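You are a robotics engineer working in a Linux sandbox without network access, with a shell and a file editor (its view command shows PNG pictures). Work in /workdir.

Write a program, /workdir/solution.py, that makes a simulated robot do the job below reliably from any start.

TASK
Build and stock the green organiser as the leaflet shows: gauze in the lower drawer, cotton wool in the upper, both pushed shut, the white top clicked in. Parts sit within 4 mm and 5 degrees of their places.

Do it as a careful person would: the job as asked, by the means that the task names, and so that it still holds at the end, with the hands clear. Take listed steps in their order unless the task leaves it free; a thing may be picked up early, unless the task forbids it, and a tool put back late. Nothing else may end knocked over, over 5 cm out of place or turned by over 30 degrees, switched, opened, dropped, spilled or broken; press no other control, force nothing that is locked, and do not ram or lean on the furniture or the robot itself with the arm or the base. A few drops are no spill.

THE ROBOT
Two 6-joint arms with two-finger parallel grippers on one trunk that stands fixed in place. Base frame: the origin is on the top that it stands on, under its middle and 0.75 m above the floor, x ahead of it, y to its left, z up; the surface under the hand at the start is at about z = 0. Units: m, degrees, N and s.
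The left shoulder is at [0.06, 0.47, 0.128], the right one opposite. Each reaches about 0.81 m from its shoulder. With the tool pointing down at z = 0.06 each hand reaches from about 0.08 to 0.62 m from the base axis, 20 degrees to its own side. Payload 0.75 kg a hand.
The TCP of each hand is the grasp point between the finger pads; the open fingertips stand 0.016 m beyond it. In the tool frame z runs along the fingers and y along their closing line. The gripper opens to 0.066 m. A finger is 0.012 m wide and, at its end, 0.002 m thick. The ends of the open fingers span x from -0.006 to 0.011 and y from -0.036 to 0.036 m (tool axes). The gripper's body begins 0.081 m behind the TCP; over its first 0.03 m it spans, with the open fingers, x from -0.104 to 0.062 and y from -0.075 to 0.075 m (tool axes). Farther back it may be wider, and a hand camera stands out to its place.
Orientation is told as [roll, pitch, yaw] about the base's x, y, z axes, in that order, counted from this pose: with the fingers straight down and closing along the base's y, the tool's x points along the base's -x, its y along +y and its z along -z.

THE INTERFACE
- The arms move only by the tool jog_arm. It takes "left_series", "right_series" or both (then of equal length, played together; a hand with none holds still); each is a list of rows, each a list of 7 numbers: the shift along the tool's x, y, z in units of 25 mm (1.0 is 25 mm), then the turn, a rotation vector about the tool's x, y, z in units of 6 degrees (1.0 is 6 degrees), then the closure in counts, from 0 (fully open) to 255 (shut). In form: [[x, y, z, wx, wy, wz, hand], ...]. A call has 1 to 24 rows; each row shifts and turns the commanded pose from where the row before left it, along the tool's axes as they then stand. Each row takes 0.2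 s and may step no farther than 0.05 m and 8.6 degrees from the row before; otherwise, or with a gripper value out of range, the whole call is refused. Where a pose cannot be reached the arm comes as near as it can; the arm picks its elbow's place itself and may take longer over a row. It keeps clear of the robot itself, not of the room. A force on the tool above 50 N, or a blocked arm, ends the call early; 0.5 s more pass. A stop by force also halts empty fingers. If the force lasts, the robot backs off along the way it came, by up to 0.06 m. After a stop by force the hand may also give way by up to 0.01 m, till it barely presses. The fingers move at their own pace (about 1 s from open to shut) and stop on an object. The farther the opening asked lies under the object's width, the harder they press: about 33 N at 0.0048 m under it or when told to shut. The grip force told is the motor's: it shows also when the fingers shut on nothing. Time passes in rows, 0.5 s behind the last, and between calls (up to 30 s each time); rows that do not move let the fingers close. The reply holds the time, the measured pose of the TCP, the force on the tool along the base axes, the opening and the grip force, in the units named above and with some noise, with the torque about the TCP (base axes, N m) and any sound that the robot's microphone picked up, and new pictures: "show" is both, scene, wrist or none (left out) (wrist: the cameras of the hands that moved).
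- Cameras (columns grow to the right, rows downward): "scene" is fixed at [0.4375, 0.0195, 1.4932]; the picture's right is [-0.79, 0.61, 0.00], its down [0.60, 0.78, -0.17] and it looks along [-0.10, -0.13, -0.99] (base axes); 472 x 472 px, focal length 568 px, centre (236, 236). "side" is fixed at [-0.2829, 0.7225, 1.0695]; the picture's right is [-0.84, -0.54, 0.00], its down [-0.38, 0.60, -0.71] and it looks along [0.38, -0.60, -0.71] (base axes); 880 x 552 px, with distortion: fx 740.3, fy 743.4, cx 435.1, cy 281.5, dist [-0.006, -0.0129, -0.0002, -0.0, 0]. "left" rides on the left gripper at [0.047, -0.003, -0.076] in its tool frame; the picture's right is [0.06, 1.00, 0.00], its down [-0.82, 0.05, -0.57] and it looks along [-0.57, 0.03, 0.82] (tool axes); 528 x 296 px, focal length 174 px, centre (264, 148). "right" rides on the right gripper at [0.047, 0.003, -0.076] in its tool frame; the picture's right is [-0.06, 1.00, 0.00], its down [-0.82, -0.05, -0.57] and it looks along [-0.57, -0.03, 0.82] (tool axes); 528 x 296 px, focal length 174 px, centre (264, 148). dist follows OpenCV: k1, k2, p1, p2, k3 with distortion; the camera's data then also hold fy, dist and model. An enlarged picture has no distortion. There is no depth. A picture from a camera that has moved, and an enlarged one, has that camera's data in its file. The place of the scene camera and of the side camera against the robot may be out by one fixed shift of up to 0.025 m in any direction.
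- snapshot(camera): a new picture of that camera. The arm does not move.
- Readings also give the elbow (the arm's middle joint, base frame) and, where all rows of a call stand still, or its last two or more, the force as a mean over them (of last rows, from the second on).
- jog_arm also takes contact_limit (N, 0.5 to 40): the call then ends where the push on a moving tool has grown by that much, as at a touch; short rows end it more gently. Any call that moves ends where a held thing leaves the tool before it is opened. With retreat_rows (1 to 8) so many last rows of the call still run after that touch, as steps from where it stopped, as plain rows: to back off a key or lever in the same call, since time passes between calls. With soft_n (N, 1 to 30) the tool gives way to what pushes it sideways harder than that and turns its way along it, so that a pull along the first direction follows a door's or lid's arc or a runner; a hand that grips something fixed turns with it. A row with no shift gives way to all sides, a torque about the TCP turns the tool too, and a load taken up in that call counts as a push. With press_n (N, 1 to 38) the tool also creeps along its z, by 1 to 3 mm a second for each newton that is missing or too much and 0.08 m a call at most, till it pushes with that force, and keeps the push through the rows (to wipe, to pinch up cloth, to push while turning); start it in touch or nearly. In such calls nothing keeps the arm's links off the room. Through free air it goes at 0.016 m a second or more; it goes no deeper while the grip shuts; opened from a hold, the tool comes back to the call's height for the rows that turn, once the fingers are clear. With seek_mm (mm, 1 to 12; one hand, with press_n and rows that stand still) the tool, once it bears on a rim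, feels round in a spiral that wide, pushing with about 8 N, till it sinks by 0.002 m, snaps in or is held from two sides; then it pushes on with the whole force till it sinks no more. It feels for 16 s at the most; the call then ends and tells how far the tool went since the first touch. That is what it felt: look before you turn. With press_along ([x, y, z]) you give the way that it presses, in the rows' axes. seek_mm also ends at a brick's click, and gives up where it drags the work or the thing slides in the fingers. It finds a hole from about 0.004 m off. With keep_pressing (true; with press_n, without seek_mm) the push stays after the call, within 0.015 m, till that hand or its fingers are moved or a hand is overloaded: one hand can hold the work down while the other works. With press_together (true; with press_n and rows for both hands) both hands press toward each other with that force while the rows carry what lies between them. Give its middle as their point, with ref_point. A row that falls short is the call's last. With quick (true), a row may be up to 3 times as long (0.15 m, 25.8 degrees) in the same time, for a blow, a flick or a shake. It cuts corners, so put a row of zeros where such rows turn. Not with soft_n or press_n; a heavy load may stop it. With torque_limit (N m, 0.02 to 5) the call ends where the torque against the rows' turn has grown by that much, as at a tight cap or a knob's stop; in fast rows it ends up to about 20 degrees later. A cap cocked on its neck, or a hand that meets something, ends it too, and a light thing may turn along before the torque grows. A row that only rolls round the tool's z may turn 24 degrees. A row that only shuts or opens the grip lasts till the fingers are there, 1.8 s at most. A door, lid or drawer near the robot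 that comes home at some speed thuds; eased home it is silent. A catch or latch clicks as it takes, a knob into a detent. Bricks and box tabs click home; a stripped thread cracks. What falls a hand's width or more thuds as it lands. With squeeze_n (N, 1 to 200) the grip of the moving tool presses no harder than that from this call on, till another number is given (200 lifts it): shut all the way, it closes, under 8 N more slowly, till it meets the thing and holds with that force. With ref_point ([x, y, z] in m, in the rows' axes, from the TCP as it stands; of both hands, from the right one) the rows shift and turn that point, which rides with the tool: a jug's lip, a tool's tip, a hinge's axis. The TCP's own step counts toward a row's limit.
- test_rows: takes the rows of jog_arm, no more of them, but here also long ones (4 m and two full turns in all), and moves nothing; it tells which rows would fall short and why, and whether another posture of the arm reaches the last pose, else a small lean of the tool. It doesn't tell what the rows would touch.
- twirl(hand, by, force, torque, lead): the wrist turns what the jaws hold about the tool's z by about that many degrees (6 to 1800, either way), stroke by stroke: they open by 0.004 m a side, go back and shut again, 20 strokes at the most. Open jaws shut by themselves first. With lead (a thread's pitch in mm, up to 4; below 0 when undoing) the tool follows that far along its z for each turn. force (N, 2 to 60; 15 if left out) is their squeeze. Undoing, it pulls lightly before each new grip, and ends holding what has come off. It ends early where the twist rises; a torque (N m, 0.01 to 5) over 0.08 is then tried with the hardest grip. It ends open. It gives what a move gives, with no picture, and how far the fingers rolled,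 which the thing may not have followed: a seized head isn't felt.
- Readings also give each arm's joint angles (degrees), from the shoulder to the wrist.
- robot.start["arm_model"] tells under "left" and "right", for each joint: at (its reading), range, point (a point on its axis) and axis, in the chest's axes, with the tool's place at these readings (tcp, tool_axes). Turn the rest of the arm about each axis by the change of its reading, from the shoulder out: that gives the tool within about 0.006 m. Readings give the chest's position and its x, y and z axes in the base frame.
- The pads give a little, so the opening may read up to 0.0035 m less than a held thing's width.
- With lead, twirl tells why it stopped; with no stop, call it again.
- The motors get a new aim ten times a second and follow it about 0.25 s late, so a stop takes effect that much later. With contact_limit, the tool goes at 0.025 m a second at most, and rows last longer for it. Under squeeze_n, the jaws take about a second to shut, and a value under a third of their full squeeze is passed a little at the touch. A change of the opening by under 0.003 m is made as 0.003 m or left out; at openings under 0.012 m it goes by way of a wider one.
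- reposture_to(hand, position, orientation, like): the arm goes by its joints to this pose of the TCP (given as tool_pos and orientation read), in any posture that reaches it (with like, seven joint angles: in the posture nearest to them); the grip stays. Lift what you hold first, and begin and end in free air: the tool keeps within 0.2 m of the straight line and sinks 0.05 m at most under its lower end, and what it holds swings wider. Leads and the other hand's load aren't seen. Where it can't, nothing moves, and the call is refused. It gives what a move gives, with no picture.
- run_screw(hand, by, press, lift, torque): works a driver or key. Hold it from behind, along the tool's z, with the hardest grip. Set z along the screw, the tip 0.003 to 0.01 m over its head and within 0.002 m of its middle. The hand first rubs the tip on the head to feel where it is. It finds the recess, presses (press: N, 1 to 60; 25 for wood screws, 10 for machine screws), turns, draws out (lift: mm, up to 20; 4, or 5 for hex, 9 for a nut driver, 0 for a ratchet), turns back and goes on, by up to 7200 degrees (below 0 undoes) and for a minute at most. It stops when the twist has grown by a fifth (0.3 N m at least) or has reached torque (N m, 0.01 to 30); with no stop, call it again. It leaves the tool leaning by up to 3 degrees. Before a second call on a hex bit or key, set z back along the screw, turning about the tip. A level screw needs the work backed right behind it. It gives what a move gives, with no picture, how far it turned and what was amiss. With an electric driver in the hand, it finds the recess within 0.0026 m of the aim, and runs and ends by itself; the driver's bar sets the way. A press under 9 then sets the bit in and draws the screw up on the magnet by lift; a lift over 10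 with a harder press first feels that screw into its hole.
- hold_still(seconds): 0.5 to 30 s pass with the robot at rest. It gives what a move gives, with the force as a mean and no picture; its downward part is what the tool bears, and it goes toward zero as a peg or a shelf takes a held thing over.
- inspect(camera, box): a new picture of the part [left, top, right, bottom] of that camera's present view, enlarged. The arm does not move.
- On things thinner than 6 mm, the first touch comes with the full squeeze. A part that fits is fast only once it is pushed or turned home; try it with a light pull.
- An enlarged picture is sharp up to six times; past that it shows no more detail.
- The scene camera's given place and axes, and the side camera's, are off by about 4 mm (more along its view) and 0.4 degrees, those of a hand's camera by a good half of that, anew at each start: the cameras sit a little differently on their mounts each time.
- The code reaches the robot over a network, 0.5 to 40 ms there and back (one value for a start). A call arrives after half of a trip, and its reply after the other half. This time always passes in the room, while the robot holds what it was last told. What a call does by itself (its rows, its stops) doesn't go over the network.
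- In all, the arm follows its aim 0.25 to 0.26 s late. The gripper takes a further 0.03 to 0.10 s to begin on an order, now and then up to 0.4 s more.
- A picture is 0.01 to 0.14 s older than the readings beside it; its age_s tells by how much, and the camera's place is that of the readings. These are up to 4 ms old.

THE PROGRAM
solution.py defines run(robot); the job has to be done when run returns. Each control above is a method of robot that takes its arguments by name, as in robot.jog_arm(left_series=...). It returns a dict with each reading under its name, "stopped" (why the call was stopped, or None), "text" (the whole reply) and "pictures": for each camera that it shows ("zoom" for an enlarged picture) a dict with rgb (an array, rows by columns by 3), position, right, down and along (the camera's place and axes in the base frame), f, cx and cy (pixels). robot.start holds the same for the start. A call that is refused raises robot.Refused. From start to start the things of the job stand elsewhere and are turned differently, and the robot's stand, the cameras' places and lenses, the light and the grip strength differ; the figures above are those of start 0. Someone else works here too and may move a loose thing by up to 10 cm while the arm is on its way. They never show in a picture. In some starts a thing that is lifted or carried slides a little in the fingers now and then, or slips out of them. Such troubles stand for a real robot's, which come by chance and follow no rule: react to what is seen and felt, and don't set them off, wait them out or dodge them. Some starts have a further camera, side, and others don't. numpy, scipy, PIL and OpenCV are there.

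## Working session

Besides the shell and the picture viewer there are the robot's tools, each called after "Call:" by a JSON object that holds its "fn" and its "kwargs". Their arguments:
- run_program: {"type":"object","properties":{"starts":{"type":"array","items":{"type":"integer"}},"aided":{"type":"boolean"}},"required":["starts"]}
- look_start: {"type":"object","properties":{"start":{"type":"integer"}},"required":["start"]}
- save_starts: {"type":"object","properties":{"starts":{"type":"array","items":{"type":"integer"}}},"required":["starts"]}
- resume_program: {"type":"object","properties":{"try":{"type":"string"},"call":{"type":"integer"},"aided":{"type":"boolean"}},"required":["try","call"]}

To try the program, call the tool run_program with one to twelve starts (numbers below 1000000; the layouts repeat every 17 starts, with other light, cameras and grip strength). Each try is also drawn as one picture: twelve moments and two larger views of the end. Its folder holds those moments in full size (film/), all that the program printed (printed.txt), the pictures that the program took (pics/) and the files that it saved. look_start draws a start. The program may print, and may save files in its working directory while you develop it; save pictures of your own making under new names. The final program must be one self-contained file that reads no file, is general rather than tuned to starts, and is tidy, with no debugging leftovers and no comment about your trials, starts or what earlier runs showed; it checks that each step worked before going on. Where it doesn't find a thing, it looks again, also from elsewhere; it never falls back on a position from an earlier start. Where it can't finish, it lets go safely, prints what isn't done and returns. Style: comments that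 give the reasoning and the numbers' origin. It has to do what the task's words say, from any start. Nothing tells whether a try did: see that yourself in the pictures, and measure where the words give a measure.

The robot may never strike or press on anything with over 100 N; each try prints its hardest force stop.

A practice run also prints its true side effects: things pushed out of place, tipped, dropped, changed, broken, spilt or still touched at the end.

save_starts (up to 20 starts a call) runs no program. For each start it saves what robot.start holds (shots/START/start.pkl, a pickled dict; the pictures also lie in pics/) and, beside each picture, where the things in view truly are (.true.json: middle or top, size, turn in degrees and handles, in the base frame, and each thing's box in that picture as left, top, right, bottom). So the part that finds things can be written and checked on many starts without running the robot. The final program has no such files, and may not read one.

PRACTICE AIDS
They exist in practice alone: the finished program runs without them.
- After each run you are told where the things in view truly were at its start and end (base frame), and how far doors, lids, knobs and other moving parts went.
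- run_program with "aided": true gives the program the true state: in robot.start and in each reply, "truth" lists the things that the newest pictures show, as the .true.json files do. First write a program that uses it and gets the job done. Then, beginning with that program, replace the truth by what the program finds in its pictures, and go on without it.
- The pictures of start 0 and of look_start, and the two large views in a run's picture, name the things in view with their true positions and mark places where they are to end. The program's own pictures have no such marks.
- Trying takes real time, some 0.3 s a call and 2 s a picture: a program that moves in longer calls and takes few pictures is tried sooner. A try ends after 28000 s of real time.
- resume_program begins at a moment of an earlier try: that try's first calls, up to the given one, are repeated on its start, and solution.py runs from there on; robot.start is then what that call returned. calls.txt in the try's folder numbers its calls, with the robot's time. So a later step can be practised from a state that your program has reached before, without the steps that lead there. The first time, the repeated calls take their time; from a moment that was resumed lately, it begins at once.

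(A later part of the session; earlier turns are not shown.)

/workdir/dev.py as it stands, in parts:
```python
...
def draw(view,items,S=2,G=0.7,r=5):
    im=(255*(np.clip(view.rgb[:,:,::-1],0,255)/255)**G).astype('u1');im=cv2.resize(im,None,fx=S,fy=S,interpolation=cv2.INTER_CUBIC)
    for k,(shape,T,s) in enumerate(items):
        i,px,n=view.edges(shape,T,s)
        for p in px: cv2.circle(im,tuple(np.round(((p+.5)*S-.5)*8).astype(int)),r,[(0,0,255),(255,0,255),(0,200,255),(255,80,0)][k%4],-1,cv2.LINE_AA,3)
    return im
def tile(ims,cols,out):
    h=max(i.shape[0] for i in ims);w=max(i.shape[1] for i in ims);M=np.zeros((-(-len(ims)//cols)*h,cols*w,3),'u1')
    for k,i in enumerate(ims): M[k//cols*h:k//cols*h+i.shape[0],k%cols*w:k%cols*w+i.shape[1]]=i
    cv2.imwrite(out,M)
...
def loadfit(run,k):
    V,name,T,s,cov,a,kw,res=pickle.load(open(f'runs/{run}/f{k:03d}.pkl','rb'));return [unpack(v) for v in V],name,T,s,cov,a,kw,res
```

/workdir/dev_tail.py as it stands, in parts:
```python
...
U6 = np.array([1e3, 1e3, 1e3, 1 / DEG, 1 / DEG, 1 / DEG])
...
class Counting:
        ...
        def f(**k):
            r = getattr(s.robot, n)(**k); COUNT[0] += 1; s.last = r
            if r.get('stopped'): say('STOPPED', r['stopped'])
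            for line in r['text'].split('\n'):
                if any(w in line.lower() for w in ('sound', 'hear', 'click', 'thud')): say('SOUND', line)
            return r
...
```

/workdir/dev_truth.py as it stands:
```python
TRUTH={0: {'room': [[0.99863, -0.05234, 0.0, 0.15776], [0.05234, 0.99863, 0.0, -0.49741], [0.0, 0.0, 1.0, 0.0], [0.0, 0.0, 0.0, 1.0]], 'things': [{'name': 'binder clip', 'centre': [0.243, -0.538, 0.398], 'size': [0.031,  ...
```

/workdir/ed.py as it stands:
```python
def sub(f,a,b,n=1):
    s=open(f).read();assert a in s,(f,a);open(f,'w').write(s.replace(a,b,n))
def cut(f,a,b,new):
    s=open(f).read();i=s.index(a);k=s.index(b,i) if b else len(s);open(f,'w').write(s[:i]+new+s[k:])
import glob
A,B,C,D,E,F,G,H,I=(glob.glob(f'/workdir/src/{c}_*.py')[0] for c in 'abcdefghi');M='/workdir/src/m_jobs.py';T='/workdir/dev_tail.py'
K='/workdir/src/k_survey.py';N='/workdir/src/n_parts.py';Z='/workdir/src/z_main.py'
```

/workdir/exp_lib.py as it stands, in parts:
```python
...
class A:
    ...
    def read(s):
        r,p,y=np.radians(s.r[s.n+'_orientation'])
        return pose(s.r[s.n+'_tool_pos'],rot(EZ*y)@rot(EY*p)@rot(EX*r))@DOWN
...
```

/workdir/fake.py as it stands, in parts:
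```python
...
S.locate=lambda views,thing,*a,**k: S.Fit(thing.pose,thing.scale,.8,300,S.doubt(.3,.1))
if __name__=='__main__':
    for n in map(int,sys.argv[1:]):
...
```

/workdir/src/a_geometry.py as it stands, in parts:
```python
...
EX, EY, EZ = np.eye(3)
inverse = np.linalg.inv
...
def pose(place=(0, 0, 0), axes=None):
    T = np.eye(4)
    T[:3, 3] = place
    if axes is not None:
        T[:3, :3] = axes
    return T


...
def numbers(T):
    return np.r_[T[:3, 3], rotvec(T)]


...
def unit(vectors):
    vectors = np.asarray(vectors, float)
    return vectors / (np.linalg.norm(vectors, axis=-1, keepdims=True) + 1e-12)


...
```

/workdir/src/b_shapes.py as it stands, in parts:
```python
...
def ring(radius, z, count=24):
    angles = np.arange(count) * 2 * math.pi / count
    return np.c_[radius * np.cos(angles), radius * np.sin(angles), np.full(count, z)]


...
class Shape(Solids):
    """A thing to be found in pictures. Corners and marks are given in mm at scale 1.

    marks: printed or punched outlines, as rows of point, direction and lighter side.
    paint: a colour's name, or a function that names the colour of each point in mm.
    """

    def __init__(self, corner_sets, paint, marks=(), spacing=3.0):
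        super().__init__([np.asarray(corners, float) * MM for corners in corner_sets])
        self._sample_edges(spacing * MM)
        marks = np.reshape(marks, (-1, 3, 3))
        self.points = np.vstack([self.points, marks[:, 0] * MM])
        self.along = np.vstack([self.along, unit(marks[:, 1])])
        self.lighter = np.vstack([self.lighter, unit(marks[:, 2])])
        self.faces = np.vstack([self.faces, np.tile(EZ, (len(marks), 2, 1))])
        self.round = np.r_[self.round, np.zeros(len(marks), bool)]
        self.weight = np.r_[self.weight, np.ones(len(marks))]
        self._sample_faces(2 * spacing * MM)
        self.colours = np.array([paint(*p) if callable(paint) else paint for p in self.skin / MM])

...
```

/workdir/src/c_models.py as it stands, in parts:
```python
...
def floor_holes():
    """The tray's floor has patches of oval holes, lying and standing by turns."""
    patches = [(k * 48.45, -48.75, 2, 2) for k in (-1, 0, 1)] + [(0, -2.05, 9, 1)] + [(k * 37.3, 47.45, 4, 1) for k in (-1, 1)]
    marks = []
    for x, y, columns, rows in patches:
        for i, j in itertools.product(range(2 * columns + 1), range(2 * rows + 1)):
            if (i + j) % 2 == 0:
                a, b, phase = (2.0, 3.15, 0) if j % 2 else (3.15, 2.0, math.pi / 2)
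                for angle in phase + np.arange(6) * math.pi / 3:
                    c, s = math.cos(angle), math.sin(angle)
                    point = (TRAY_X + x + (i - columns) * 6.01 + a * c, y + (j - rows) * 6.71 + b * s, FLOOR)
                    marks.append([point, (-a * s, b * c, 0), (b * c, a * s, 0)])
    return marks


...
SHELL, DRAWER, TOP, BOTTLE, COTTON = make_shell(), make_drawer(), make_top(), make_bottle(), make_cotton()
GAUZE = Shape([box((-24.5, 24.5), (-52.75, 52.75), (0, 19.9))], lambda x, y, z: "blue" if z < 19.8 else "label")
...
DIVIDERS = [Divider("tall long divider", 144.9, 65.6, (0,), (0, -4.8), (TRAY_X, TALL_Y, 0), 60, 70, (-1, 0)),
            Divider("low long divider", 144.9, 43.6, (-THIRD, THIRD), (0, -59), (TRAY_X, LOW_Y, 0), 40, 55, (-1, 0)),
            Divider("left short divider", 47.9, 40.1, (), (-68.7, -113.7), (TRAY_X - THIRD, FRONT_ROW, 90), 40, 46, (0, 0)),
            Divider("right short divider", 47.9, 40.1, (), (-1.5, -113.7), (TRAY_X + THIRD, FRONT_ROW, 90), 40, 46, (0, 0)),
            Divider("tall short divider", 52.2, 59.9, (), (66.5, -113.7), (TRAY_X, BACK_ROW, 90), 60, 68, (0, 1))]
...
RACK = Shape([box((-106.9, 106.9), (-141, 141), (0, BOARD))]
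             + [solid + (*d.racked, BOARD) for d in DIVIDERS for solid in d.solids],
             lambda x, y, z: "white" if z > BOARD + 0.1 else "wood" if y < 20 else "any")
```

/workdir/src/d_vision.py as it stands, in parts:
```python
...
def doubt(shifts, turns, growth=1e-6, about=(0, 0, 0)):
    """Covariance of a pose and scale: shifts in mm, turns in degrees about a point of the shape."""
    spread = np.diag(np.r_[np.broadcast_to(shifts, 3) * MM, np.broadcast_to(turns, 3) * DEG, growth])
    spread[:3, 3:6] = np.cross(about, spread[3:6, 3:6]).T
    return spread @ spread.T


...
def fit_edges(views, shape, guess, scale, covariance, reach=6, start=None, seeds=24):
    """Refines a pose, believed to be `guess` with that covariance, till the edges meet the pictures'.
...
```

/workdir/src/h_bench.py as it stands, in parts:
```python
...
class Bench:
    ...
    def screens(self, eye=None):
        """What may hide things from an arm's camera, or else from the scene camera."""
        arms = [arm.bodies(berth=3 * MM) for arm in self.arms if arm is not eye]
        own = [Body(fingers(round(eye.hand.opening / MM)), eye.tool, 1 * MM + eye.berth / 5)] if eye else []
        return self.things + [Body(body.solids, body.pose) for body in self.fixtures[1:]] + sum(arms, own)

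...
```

```bash
cd /workdir; grep . runs/015_start12/printed.txt | tail -n +15 | cut -c1-200; grep . runs/015_start13/printed.txt | cut -c1-200
```

```text
[ 106s c42] misfits [25.74  3.36  1.89  2.45  1.2   1.03  1.33  0.9   0.95  0.56  0.73  0.5   1.15  1.94]
[ 106s c42] shell err [-3.22 -0.71 -0.8   0.    0.    0.87] 1.0191651803672217 1.0166666666666666
[ 106s c42] left [-0.88  0.88 -0.71  4.67  1.65  1.93] [-1.14 -1.89  1.65 -0.01 -0.1   0.04]
[ 106s c42] right [ 2.75  0.76 -0.74 -5.54 -1.05  0.51] [ 0.71 -1.76 -2.89 -0.16 -0.06 -0.03]
[ 118s c46] fit 015 rack: match 0.63 sup 292 d [ 0.88  4.61 -0.81 -0.08  0.19  0.41] sd [0.16 0.09 0.23 0.1  0.17 0.08] 0.5s
[ 118s c46] examine rack True
[ 126s c50] fit 016 drawer: match 0.73 sup 257 d [-1.48  0.14 -3.92 -5.05 -0.23  0.8 ] sd [0.16 0.09 0.2  0.25 0.29 0.09] 0.4s
[ 126s c50] examine drawer True
[ 132s c54] fit 017 drawer2: match 0.77 sup 298 d [-1.19 -1.56 -3.55 -0.4  -0.34  0.33] sd [0.17 0.12 0.24 0.17 0.21 0.09] 0.4s
[ 132s c54] examine drawer2 True
[ 139s c58] fit 018 gauze: match 0.64 sup 107 d [-0.08 -0.44 -7.32  4.21 -2.8   2.22] sd [0.35 0.18 0.56 0.57 0.71 0.29] 0.2s
[ 139s c58] examine gauze True
[ 145s c62] fit 019 cotton: match 0.42 sup 68 d [ 0.22  5.24  1.94  0.52 -1.53 -0.13] sd [0.32 0.3  0.53 0.47 0.51 0.27] 0.2s
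[ 146s c62] examine cotton True
[ 152s c66] fit 020 bottle: match 0.46 sup 62 d [ 0.69 -5.81  1.58 -0.93  0.1  -6.08] sd [0.19 0.34 0.68 0.24 0.13 3.45] 0.2s
[ 152s c66] examine bottle True
[ 159s c70] fit 021 top: match 0.77 sup 283 d [-2.43  4.85 -0.32 -0.45  0.22 -0.07] sd [0.11 0.11 0.26 0.21 0.45 0.1 ] 0.4s
[ 159s c70] examine top True
[ 160s c70] plan DrawerJob drawer left cost [0.46] at [-41.73  -2.36  32.23] z [ 0.    0.34 -0.94] x [-0.   -0.94 -0.34] end [ -74.35 -100.7     2.7 ] 0.6s
[ 160s c70] plan SetAside bottle right cost [0.11] at [  0.     0.   109.94] z [ 0.  0. -1.] x [-0. -1.  0.] end [  14.5  -246.58    0.  ] 0.5s
[ 166s c73] fit 022 bottle: match 0.51 sup 54 d [-0.49  2.44 -1.4   0.89 -0.26  0.87] sd [0.15 0.16 0.84 0.12 0.1  1.81] 0.1s
[ 169s c76] fit 023 bottle: match 0.48 sup 55 d [ 1.33  2.03 -0.79  0.85 -0.63  0.64] sd [0.17 0.19 0.54 0.14 0.11 1.84] 0.0s
[ 174s c80] take ('width', 0.0208, 33.0) 14.3s
[ 190s c86] plan DrawerJob drawer left cost [0.46] at [-41.73  -2.36  32.23] z [ 0.    0.34 -0.94] x [-0.   -0.94 -0.34] end [ -74.35 -100.7     2.7 ] 0.8s
[ 203s c93] fit 024 drawer: match 0.71 sup 166 d [-0.83  0.47  0.84 -0.36  0.24 -0.24] sd [0.19 0.69 0.31 0.34 0.29 0.11] 0.2s
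[ 206s c96] fit 025 drawer: match 0.67 sup 114 d [-0.13 -0.63 -0.16  0.03 -0.24  0.04] sd [0.2  1.18 0.27 0.25 0.31 0.12] 0.0s
[ 212s c100] take ('width', 0.0022, 33.0) 22.4s
[ 237s c107] __init__ [ 123.44 -241.96  124.54] 9.2s
[ 238s c109] fit 026 shell: match 0.60 sup 256 d [-0.13 -0.25  0.44 -0.36  0.    0.32] sd [0.42 0.47 0.24 0.12 0.12 0.2 ] 0.4s
[ 238s c109] fit 027 shell: match 0.45 sup 13 d [-0.09 -1.13  0.07 -0.02 -0.02 -0.19] sd [1.62 1.27 0.89 0.34 0.32 0.56] 0.1s
[ 239s c109] fit 028 drawer: match 0.68 sup 140 d [-2.19  1.64 -2.15  0.27  0.75  0.43] sd [0.75 1.19 0.29 0.3  0.17 0.73] 0.2s
[ 239s c109] fit 029 drawer: match 0.77 sup 53 d [-0.71  0.26 -1.35  0.35 -0.35 -0.85] sd [0.24 1.75 0.27 0.25 0.27 0.27] 0.0s
[ 239s c109] measure (array([ -77.49, -163.22,   28.65,    0.54,    1.04,    0.03]), 'cam', array([-0.24, -0.36, -1.67, -0.35, -0.29, -0.31])) 1.7s
[ 242s c112] fit 030 shell: match 0.58 sup 312 d [-0.51  0.35 -0.14 -0.03  0.13 -0.05] sd [0.35 0.4  0.2  0.09 0.09 0.16] 0.2s
[ 242s c112] fit 031 shell: match 0.72 sup 13 d [-0.52 -0.19 -0.57  0.01  0.05 -0.03] sd [1.73 1.31 0.96 0.35 0.33 0.56] 0.1s
[ 242s c112] fit 032 drawer: match 0.75 sup 183 d [-0.86  0.5  -1.24 -0.13 -0.15  0.45] sd [0.64 0.96 0.33 0.31 0.14 0.57] 0.1s
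[ 242s c112] fit 033 drawer: match 0.77 sup 52 d [ 0.27 -0.65  0.84  0.07 -0.03 -0.54] sd [0.26 1.63 0.28 0.27 0.27 0.28] 0.0s
[ 242s c112] measure (array([ -75.77, -154.75,    2.94,    0.14,    0.05,   -0.07]), 'cam', array([-0.59, -0.7 , -1.67, -0.3 , -0.18, -0.42])) 1.2s
[ 247s c116] hover (array([ 0.18,  0.38, -0.41]), array([0.44, 1.17, 0.05])) 8.6s
[ 250s c119] fit 034 shell: match 0.55 sup 294 d [ 0.26  1.28  0.16  0.04 -0.04 -0.09] sd [0.33 0.38 0.19 0.09 0.09 0.15] 0.2s
[ 250s c119] fit 035 shell: match 0.63 sup 13 d [-0.07 -0.46  0.11 -0.02 -0.04 -0.03] sd [2.15 1.52 1.04 0.35 0.33 0.58] 0.1s
[ 250s c119] fit 036 drawer: match 0.71 sup 187 d [-0.42 -0.63 -0.39 -0.34 -0.05  0.25] sd [0.52 0.41 0.27 0.16 0.12 0.29] 0.1s
[ 250s c119] fit 037 drawer: match 0.75 sup 51 d [-0.04  0.41 -0.3   0.22 -0.14 -0.46] sd [0.26 1.4  0.28 0.26 0.28 0.28] 0.0s
[ 250s c119] measure (array([ -73.23, -147.54,    3.24,   -0.18,    0.48,   -0.69]), 'cam', array([-1.26, -0.95, -1.72, -0.44, -0.24, -0.78])) 1.2s
[ 258s c124] fit 038 shell: match 0.15 sup 64 d [ 2.89  0.24  2.9   1.63 -0.32  1.04] sd [0.46 0.61 0.31 0.13 0.13 0.2 ] 0.1s
[ 259s c124] fit 039 shell: match 0.20 sup 60 d [-0.05  6.89 -0.91  0.01 -0.21 -1.22] sd [0.28 0.49 0.6  0.32 0.13 0.18] 0.1s
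[ 259s c124] fit 040 drawer: match 0.25 sup 88 d [ 4.12 -2.53  0.92  1.91 -0.1  -1.7 ] sd [0.61 0.26 0.31 0.14 0.18 0.19] 0.1s
[ 259s c124] fit 041 drawer: match 0.59 sup 78 d [ 0.89 -0.31 -4.99  0.16 -0.21 -0.46] sd [0.34 1.76 0.41 0.42 0.55 0.24] 0.0s
[ 259s c124] SETBACK drawer the shell is not where it should be [('do', 1435), ('put', 1501), ('g', 1719), ('measure', 1232)]
[ 259s c124] SETBACK gauze no arm can get there [('do', 1432), ('make_room', 1341), ('do', 1618), ('g', 1719), ('plan', 1317), ('cheapest', 1745), ('cheapest', 1273)]
[ 260s c124] plan DrawerJob drawer2 left cost [0.99] at [-41.73 -50.96  31.75] z [ 0.  0. -1.] x [-0.  1.  0.] end [-74.35 -60.7   46.5 ] 0.4s
[ 272s c130] fit 042 drawer2: match 0.77 sup 184 d [1.28 0.07 1.59 0.16 0.19 0.04] sd [0.15 0.17 0.29 0.34 0.22 0.13] 0.2s
[ 275s c133] fit 043 drawer2: match 0.77 sup 127 d [ 0.67 -0.05 -0.43  0.03  0.13 -0.02] sd [0.15 0.3  0.22 0.3  0.2  0.15] 0.0s
[ 280s c137] take ('width', 0.0016, 33.5) 20.1s
[ 286s c139] __init__ [ 124.51 -240.24  124.27] 1.2s
[ 289s c141] fit 044 shell: match 0.39 sup 136 d [12.5  20.65  9.12 -0.38  1.37  0.36] sd [0.53 0.74 0.35 0.19 0.16 0.25] 0.4s
[ 289s c141] fit 045 shell: match 0.00 sup 0 d [-0.  0. -0.  0. -0. -0.] sd [3.  3.  2.  0.4 0.4 1.2] 0.1s
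[ 290s c141] fit 046 drawer2: match 0.66 sup 92 d [ 0.96 -1.42  3.61  0.   -0.01 -0.02] sd [1.06 1.09 0.31 0.28 0.28 0.91] 0.2s
[ 290s c141] fit 047 drawer2: match 0.70 sup 57 d [-0.31 -0.45 -1.81 -0.02  0.85  0.16] sd [0.25 1.47 0.33 0.44 0.29 0.37] 0.0s
[ 290s c141] SETBACK drawer2 the shell is not where it should be [('do', 1434), ('carry', 1397), ('g', 1719), ('measure', 1232)]
Traceback (most recent call last):
  File "solution.py", line 1727, in run
    try: main(Counting(robot))
         ~~~~^^^^^^^^^^^^^^^^^
  File "solution.py", line 1753, in main
    try: job.do()
         ~~~~~~^^
  File "solution.py", line 1434, in do
    self.carry()
    ~~~~~~~~~~^^
  File "solution.py", line 1397, in carry
    self.watch.measure(reach=40)
    ~~~~~~~~~~~~~~~~~~^^^^^^^^^^
  File "solution.py", line 1719, in g
    t = time.time(); r = f(self, *a, **k); say(name, show(self, r), f'{time.time()-t:.1f}s'); return r
                         ~^^^^^^^^^^^^^^^
  File "solution.py", line 1232, in measure
    raise Setback(f"the {body.name} is not where it should be")
<run_path>.Setback: the shell is not where it should be
[ 290s c141] end
[   7s c3] fit 001 shell: match 0.72 sup 792 d [-13.48 -15.79 -13.06  -2.32  -0.43   3.72] sd [0.13 0.13 0.26 0.12 0.09 0.05] 1.3s
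[  12s c5] fit 002 shell: match 0.73 sup 593 d [-3.84 -5.49 -4.9  -1.24  1.49 -1.65] sd [0.23 0.18 0.24 0.14 0.08 0.06] 1.1s
[  16s c7] fit 003 shell: match 0.78 sup 769 d [-0.82  1.54 -0.03 -0.09  0.01 -0.08] sd [0.18 0.13 0.26 0.13 0.09 0.05] 1.1s
[  30s c11] fit 004 shell: match 0.78 sup 835 d [-0.2  -0.59 -0.06 -0.07 -0.06 -0.06] sd [0.14 0.14 0.25 0.12 0.08 0.05] 1.2s
[  34s c13] fit 005 shell: match 0.72 sup 764 d [ 0.24 -0.86  0.16 -0.18  0.13  0.11] sd [0.12 0.16 0.26 0.13 0.11 0.06] 1.1s
[  38s c15] fit 006 shell: match 0.74 sup 853 d [ 0.74 -0.3   0.94 -0.19 -0.07 -0.06] sd [0.12 0.15 0.22 0.1  0.09 0.05] 1.1s
[  43s c17] fit 007 shell: match 0.76 sup 992 d [ 0.22  0.    0.57  0.03 -0.01  0.  ] sd [0.06 0.1  0.11 0.1  0.05 0.04] 1.0s
[  52s c20] fit 008 shell: match 0.76 sup 777 d [  8.5  -11.96  -8.65  -2.45   0.67  -2.41] sd [0.09 0.18 0.21 0.11 0.09 0.07] 1.0s
[  60s c23] fit 009 shell: match 0.74 sup 836 d [3.16 5.49 2.76 0.35 0.16 0.15] sd [0.11 0.16 0.19 0.1  0.09 0.07] 0.9s
[  65s c25] fit 010 shell: match 0.73 sup 883 d [ 0.08 -1.03 -1.34 -0.18 -0.09  0.11] sd [0.09 0.1  0.11 0.11 0.07 0.07] 0.8s
[  69s c27] fit 011 shell: match 0.79 sup 988 d [ 0.96 -1.28 -0.96 -0.06  0.    0.05] sd [0.07 0.09 0.12 0.07 0.07 0.04] 0.9s
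[  75s c29] fit 012 shell: match 0.79 sup 842 d [ 0.17 -0.32 -0.31 -0.04 -0.02 -0.05] sd [0.09 0.12 0.19 0.13 0.09 0.06] 0.9s
[  86s c32] fit 013 shell: match 0.80 sup 806 d [ 0.21 -0.34 -0.01 -0.08  0.09 -0.01] sd [0.09 0.11 0.17 0.12 0.07 0.05] 1.0s
[  93s c35] fit 014 shell: match 0.76 sup 873 d [ 0.28 -0.38 -0.33 -0.21  0.14  0.14] sd [0.12 0.13 0.2  0.11 0.09 0.06] 1.2s
[  95s c35] misfits [0.92 0.5  0.73 0.6  0.69 1.13 0.29 0.65 0.9  0.28 0.73 0.31 0.43 0.7 ]
[  95s c35] shell err [-1.7   1.49 -0.44  0.    0.    0.55] 1.0737439095244674 1.0666666666666667
[  95s c35] left [ 0.11 -0.05  0.14  0.87  0.19  3.78] [ 2.03  1.1   1.3   0.1  -0.25 -0.05]
[  95s c35] right [ 1.01  0.18 -0.1  -1.84 -1.42 -1.22] [-2.99 -0.56 -0.1  -0.24 -0.14 -0.11]
[ 102s c38] fit 015 rack: match 0.66 sup 324 d [ 0.42  2.35 -1.57  0.17 -0.31  0.91] sd [0.16 0.12 0.27 0.13 0.17 0.07] 0.6s
[ 102s c38] examine rack True
[ 107s c41] fit 016 drawer: match 0.83 sup 254 d [ 1.12  1.03 -0.03  5.93  0.96  0.7 ] sd [0.21 0.15 0.25 0.14 0.3  0.1 ] 0.3s
[ 107s c41] examine drawer True
[ 114s c45] fit 017 drawer2: match 0.87 sup 285 d [ 0.16  1.96 -0.51  0.37 -0.17  0.15] sd [0.18 0.15 0.25 0.23 0.3  0.09] 0.4s
[ 114s c45] examine drawer2 True
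[ 120s c49] fit 018 gauze: match 0.77 sup 126 d [-1.22  0.82 -1.04  0.06  4.7   0.54] sd [0.13 0.23 0.45 0.43 0.47 0.13] 0.2s
[ 120s c49] examine gauze True
[ 126s c53] fit 019 cotton: match 0.48 sup 79 d [ 2.99 -4.39  4.47 -1.78  4.17  0.97] sd [0.21 0.26 0.42 0.32 0.48 0.18] 0.2s
[ 126s c53] examine cotton True
[ 136s c58] fit 020 bottle: match 0.56 sup 70 d [-1.72  0.05  1.07  0.4   0.87 -0.57] sd [0.37 0.27 0.62 0.16 0.24 3.61] 0.1s
[ 136s c58] examine bottle True
[ 142s c62] fit 021 top: match 0.75 sup 256 d [-3.32 -1.16 -1.16  0.37  0.1   0.77] sd [0.15 0.1  0.23 0.27 0.26 0.13] 0.3s
[ 142s c62] examine top True
[ 143s c62] plan DrawerJob drawer left cost [0.53] at [43.97 -2.63 34.36] z [ 0.    0.34 -0.94] x [-0.   -0.94 -0.34] end [ -74.35 -100.7     2.7 ] 0.6s
[ 152s c67] fit 022 drawer: match 0.86 sup 224 d [ 0.44 -0.06  0.09 -0.01 -0.23 -0.07] sd [0.13 0.64 0.27 0.32 0.19 0.1 ] 0.2s
[ 155s c70] fit 023 drawer: match 0.88 sup 172 d [-0.42  0.03  0.32 -0.   -0.02  0.03] sd [0.13 1.02 0.22 0.24 0.19 0.1 ] 0.1s
[ 160s c73] take ('width', 0.0019, 32.7) 17.0s
[ 169s c76] __init__ [304.18 -71.27 193.7 ] 0.7s
[ 171s c78] fit 024 shell: match 0.83 sup 36 d [-10.5   -1.52  11.25   0.82  -1.54   0.36] sd [3.46 2.43 2.8  0.7  0.8  0.79] 0.3s
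[ 171s c78] fit 025 shell: match 0.00 sup 0 d [ 0. -0.  0. -0. -0.  0.] sd [2.68 2.47 1.89 0.38 0.4  0.87] 0.0s
[ 172s c78] fit 026 drawer: match 0.00 sup 0 d [ 0.  0. -0. -0. -0. -0.] sd [3.28 5.66 5.15 5.04 2.08 1.71] 0.1s
[ 172s c78] fit 027 drawer: match 0.18 sup 7 d [-2.48 -2.16  5.99 -4.42  2.05 -0.59] sd [0.78 4.12 0.95 1.3  0.91 0.56] 0.2s
[ 172s c78] SETBACK drawer the drawer is not where it should be [('do', 1434), ('carry', 1397), ('g', 1719), ('measure', 1232)]
Traceback (most recent call last):
  File "solution.py", line 1727, in run
    try: main(Counting(robot))
         ~~~~^^^^^^^^^^^^^^^^^
  File "solution.py", line 1753, in main
    try: job.do()
         ~~~~~~^^
  File "solution.py", line 1434, in do
    self.carry()
    ~~~~~~~~~~^^
  File "solution.py", line 1397, in carry
    self.watch.measure(reach=40)
    ~~~~~~~~~~~~~~~~~~^^^^^^^^^^
  File "solution.py", line 1719, in g
    t = time.time(); r = f(self, *a, **k); say(name, show(self, r), f'{time.time()-t:.1f}s'); return r
                         ~^^^^^^^^^^^^^^^
  File "solution.py", line 1232, in measure
    raise Setback(f"the {body.name} is not where it should be")
<run_path>.Setback: the drawer is not where it should be
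[ 172s c78] end
```

View /workdir/runs/015_start12/film.png

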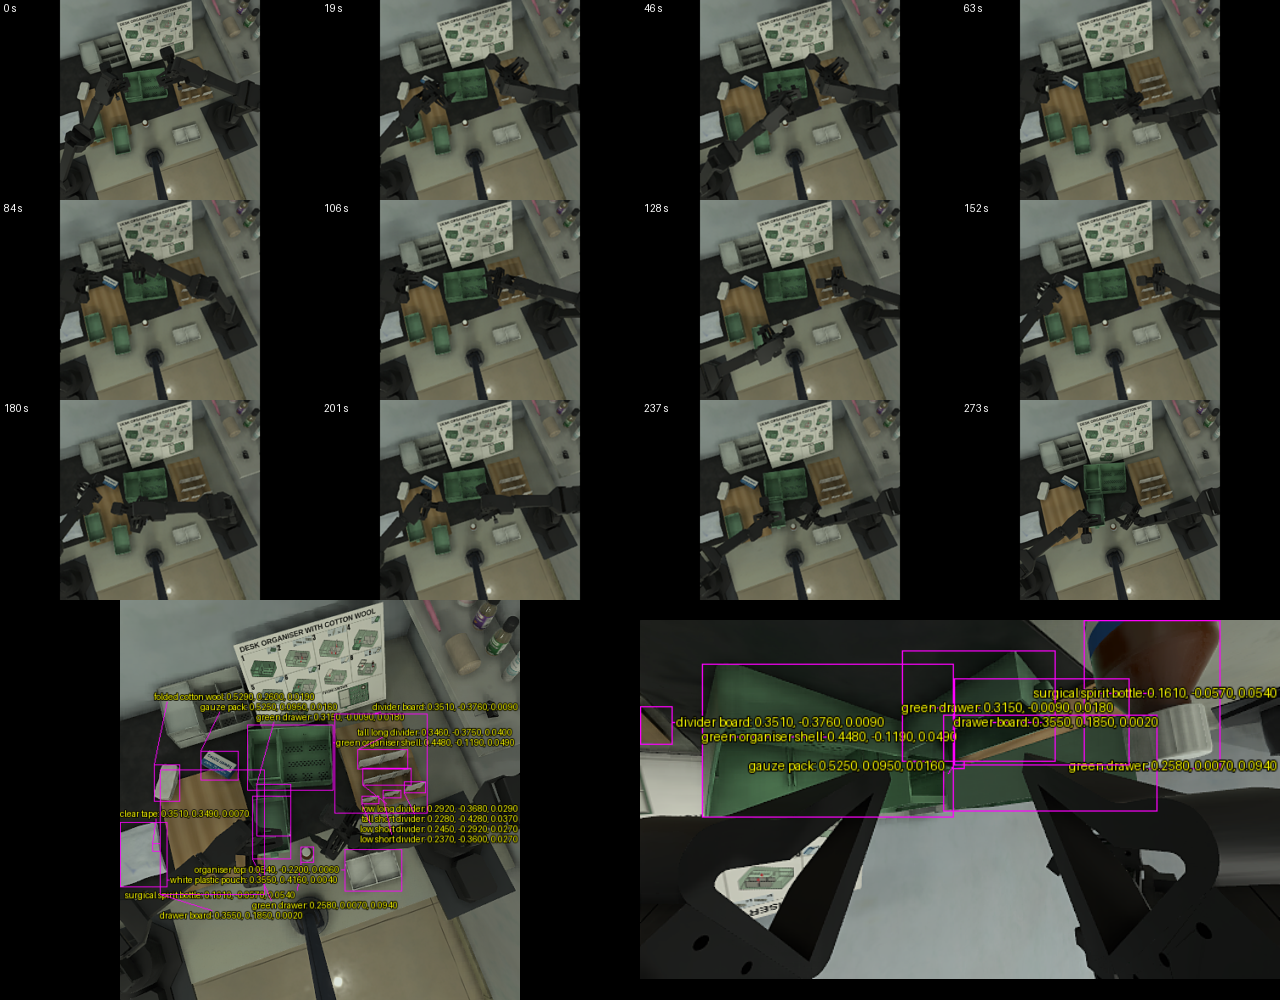

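```bash
cd /workdir && cat > sf.py <<'EOF'
"""show fits: sf.py run k1 k2 ... (env S scale, RAW=1 adds plain picture, COLS)"""
exec(open('dev.py').read())
SH=dict(shell=SHELL,rack=RACK,drawer=DRAWER,drawer2=DRAWER,gauze=GAUZE,cotton=COTTON,bottle=BOTTLE,top=TOP,**{d.name:d.shape for d in DIVIDERS})
SH['cotton wool']=COTTON
if __name__=='__main__':
    ims=[];S=float(os.environ.get('S',1.5))
    for k in map(int,sys.argv[2:]):
        V,name,T,s,cov,a,kw,res=loadfit(sys.argv[1],k)
        for v in V:
            if os.environ.get('RAW'): ims.append(draw(v,[],S,.55))
            ims.append(draw(v,[(SH[name],res,s)]+[(SH[name],T,s)]*bool(os.environ.get('PRIOR')),S,.55));cv2.putText(ims[-1],str(k),(4,16),0,.6,(0,255,255))
    tile(ims,int(os.environ.get('COLS',2)),'v/a.png')
EOF
RAW=1 S=1.8 python3 sf.py 015_start12 32 36 37
```

```text
(no output)
```

View /workdir/v/a.png

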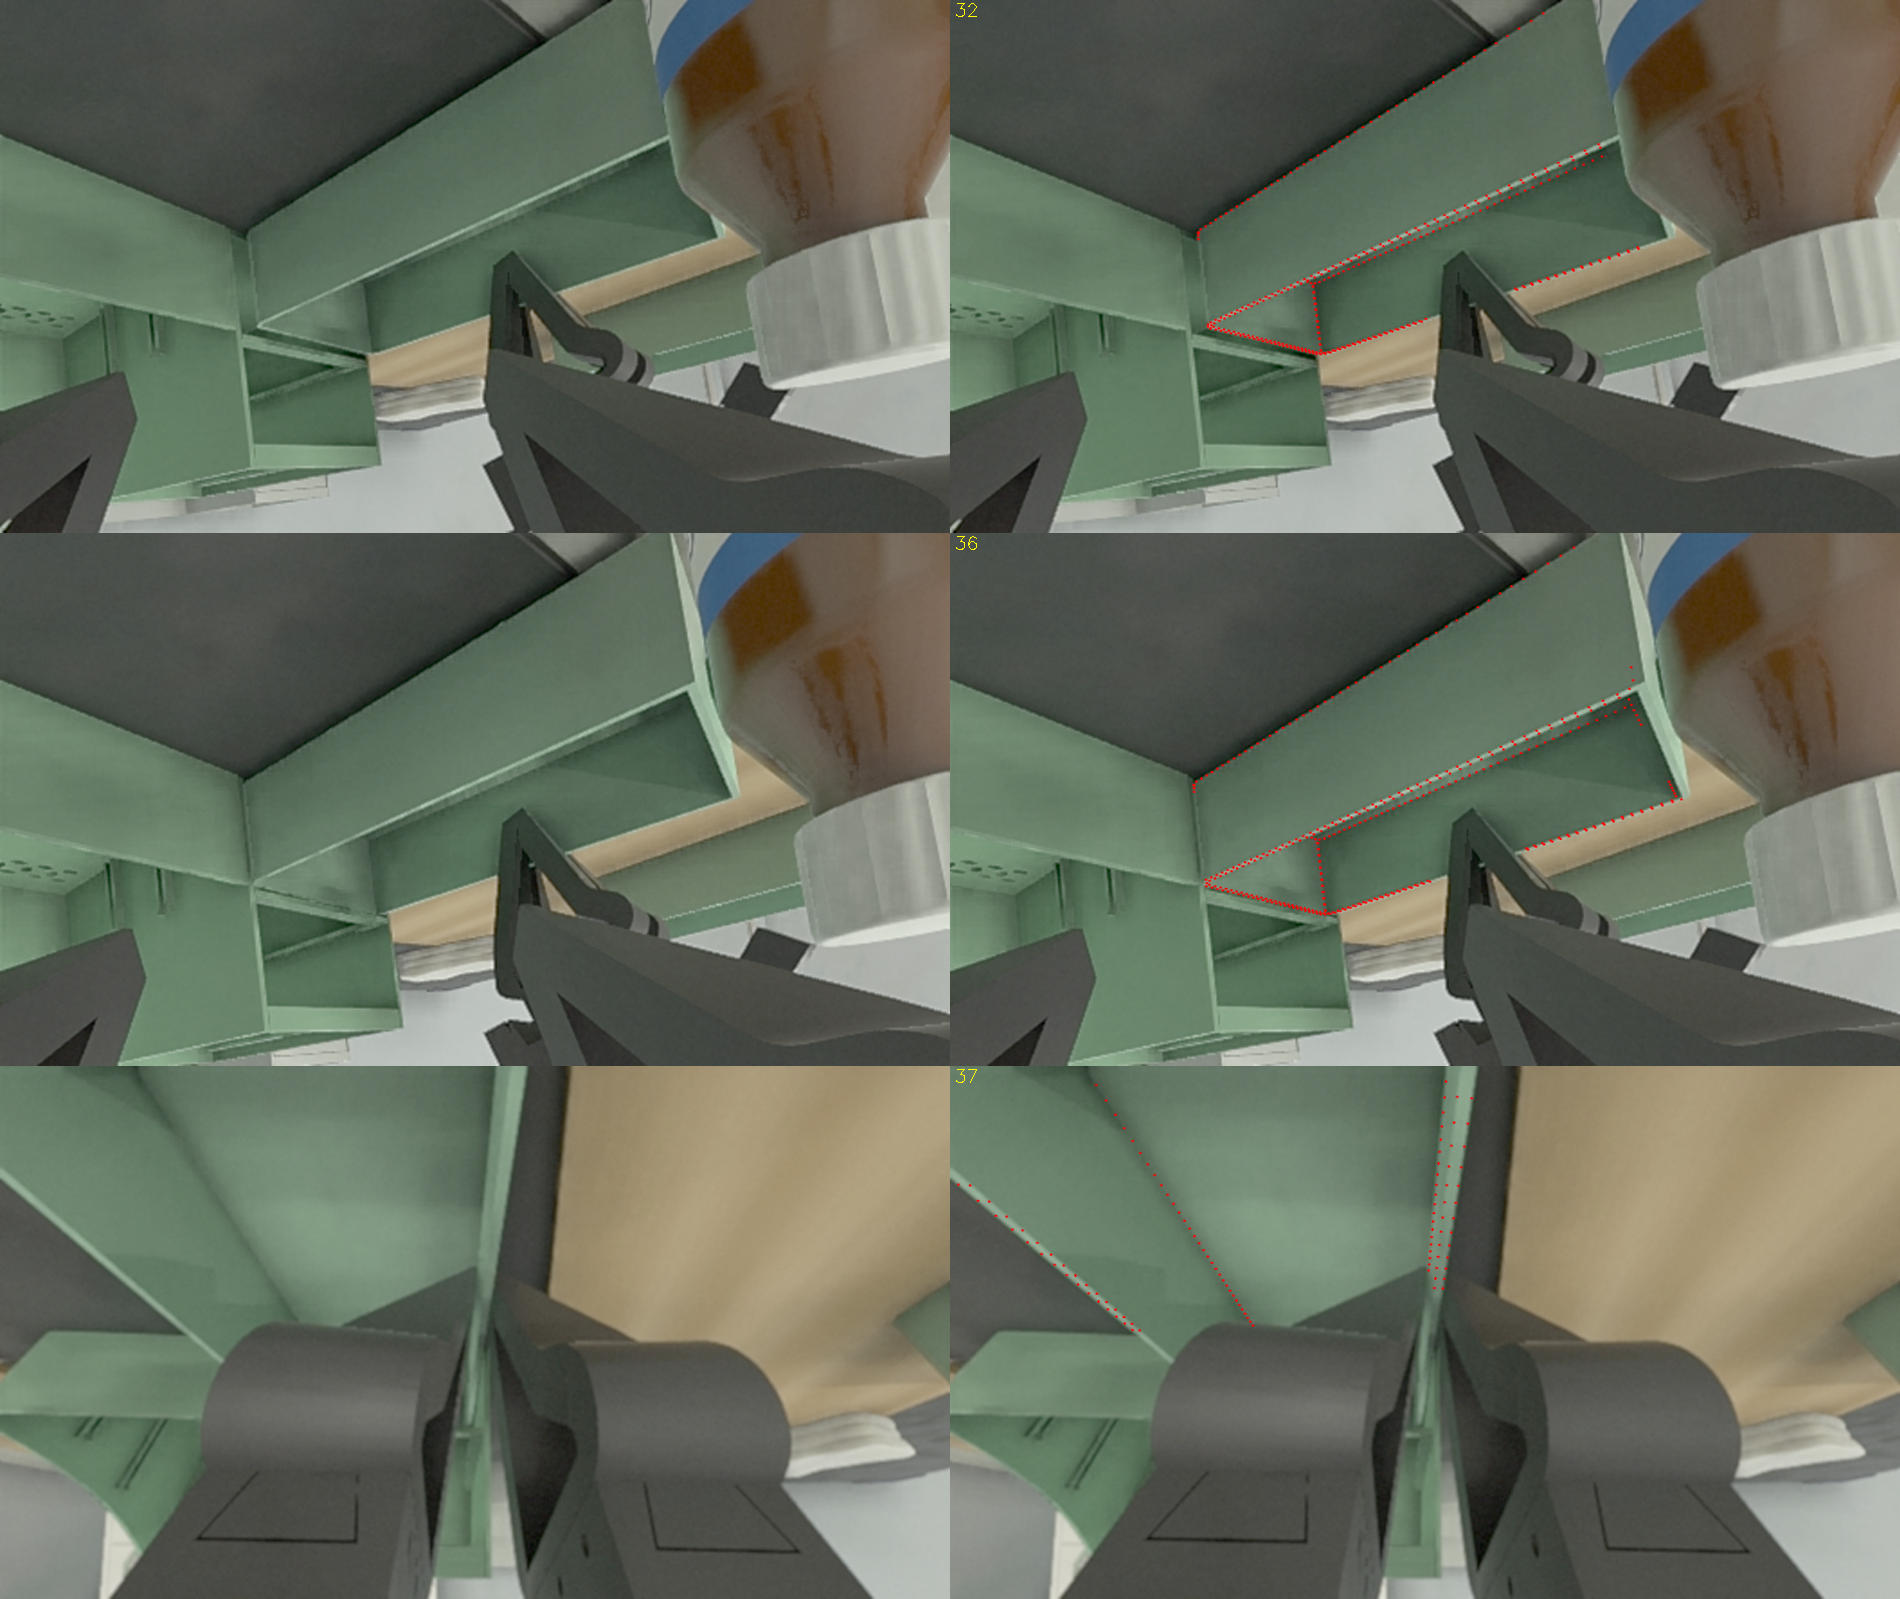

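```bash
cd /workdir && cat > an16.py <<'EOF'
__name__='x';exec(open('sf.py').read())
ims=[]
for run,k in (('015_start12',18),('015_start12',19),('015_start13',19),('015_start12',20),('015_start13',20),('015_start12',23)):
    V,name,T,s,cov,a,kw,res=loadfit(run,k);ims.append(draw(V[0],[(SH[name],res,s)],1.8,.6))
tile(ims,2,'v/a.png')
EOF
python3 an16.py
```

```text
(no output)
```

View /workdir/v/a.png

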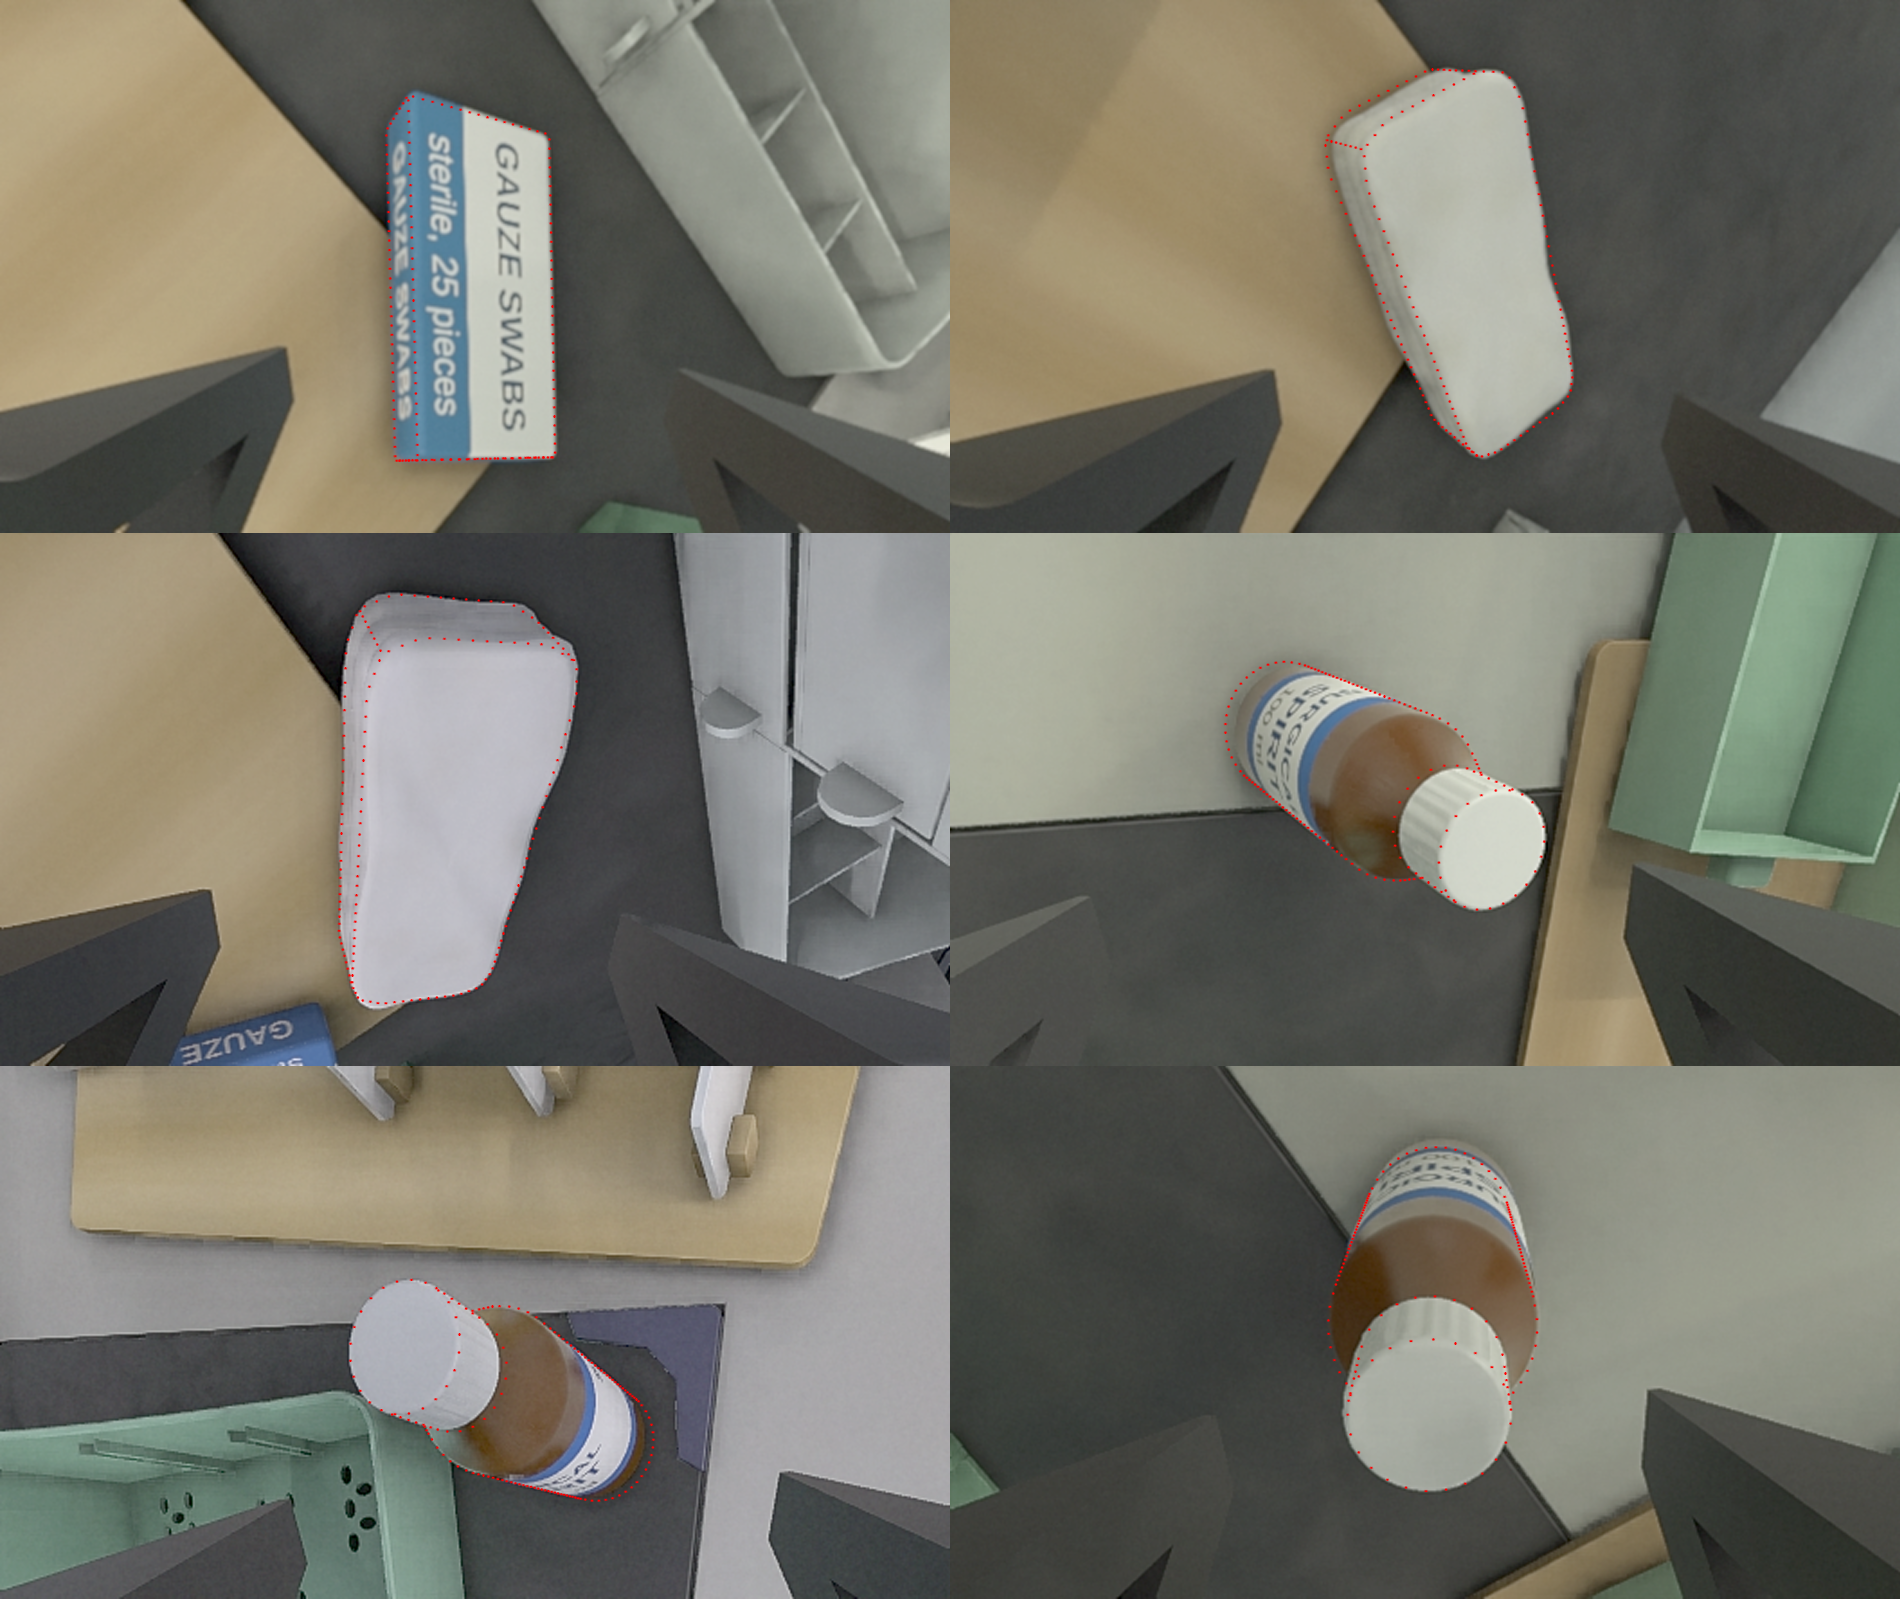

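```bash
cd /workdir && python3 - <<'EOF'
from ed import *
sub(B,'''    marks: printed or punched outlines, as rows of point, direction and lighter side.
    paint: a colour's name, or a function that names the colour of each point in mm.
''','''    paint: a colour's name, or a function that names the colour of each point in mm.
    marks: printed or punched outlines, as rows of point, direction, lighter side and the face's normal.
    rounded: whether its edges show only where they are its outline.
''')
sub(B,'marks=(), spacing=3.0):','marks=(), spacing=3.0, rounded=False):')
sub(B,'(-1, 3, 3))','(-1, 4, 3))')
sub(B,'np.tile(EZ, (len(marks), 2, 1))','marks[:, [3, 3]]')
sub(B,'np.r_[self.round, np.zeros','np.r_[self.round | rounded, np.zeros')
sub(C,'(b * c, a * s, 0)])','(b * c, a * s, 0), EZ])')
EOF
cat > an16.py <<'EOF'
__name__='x';exec(open('sf.py').read())
def bottle(p):
    r0,z0,R,z1,r2,z2,r3,zc,rc,b1,b2,b3,b4=p
    marks=[[q,np.cross(EZ,q),EZ*side,unit(q*(1,1,0))] for z,side in((b1,0),(b2,1),(b3,-1),(b4,0)) for q in ring(R,z,36)]
    return Shape([np.vstack([ring(r0,0),ring(R,z0),ring(R,z1),ring(r2,z2),ring(r3,zc)]),np.vstack([ring(rc,zc),ring(rc,110.2)])],'white',marks,2.5)
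data=[]
for run,k in (('015_start12',20),('015_start13',20),('015_start12',22),('015_start12',23)):
    V,name,T,s,cov,a,kw,res=loadfit(run,k);data.append((V,pose(np.r_[res[:2,3],T[2,3] if k==20 else data[0][1][2,3]]),s))
V,name,T,s,cov,a,kw,res=loadfit('015_start12',32);V[0].screens=V[0].screens[-1:]*0;data.append((V,data[0][1].copy(),s));data[-1][1][:2,3]=[b for b in loadfit('015_start12',32)[0][0].screens if b.name=='bottle'][0].pose[:2,3]
def score(p,show=False):
    B=bottle(p);F=[fit_edges(V,B,T,s,doubt((4,4,1.5),(.7,.7,.01)),10 if i==4 else 5) for i,(V,T,s) in enumerate(data)]
    if show: tile([draw(V[0],[(B,f.pose,s)],1.6,.6) for (V,T,s),f in zip(data,F)],2,'v/a.png');print([(round(f.match,2),numbers(inverse(T)@f.pose)*U6) for (V,T,s),f in zip(data,F)])
    return sum(f.match for f in F)
p=np.array([14.5,3,17.1,70,15.5,77,7,92,10.8,9,13,54,58.]);best=score(p)
for step in(2,1,.5,.25):
    for rep in range(2):
        for i in range(len(p)):
            for d in(1,-1):
                q=p.copy();q[i]+=d*step*(.25 if i in(2,8) else 1);v=score(q)
                if v>best+.003: best,p=v,q
    print(step,best,p)
score(p,True)
EOF
python3 an16.py
```

```text
2 2.817049215342657 [16.5  7.  17.1 72.  13.5 77.   7.  94.  10.8 11.  11.  50.  60. ]
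1 2.958844971773777 [16.5  8.  17.1 73.  13.5 77.   7.  94.  10.8 11.  11.  49.  59. ]
0.5 3.0066495663306196 [16.   9.  17.1 73.  13.5 77.   7.  94.  10.8 11.  11.  49.  58.5]
0.25 3.048593881977108 [15.75  9.25 17.04 73.   13.5  77.    6.75 94.   10.8  11.   11.   49.   58.25]
[(np.float64(0.52), array([-0.66, -0.84,  2.6 , -0.84,  0.71,  0.  ])), (np.float64(0.58), array([-0.22,  0.28,  1.75,  0.34,  0.81, -0.  ])), (np.float64(0.65), array([-0.12,  0.56,  2.16,  0.48, -0.2 ,  0.  ])), (np.float64(0.63), array([-1.68, -0.03,  1.54,  0.75, -0.52,  0.  ])), (np.float64(0.66), array([-1.21,  3.  , -1.45, -0.36, -0.25,  0.  ]))]
```

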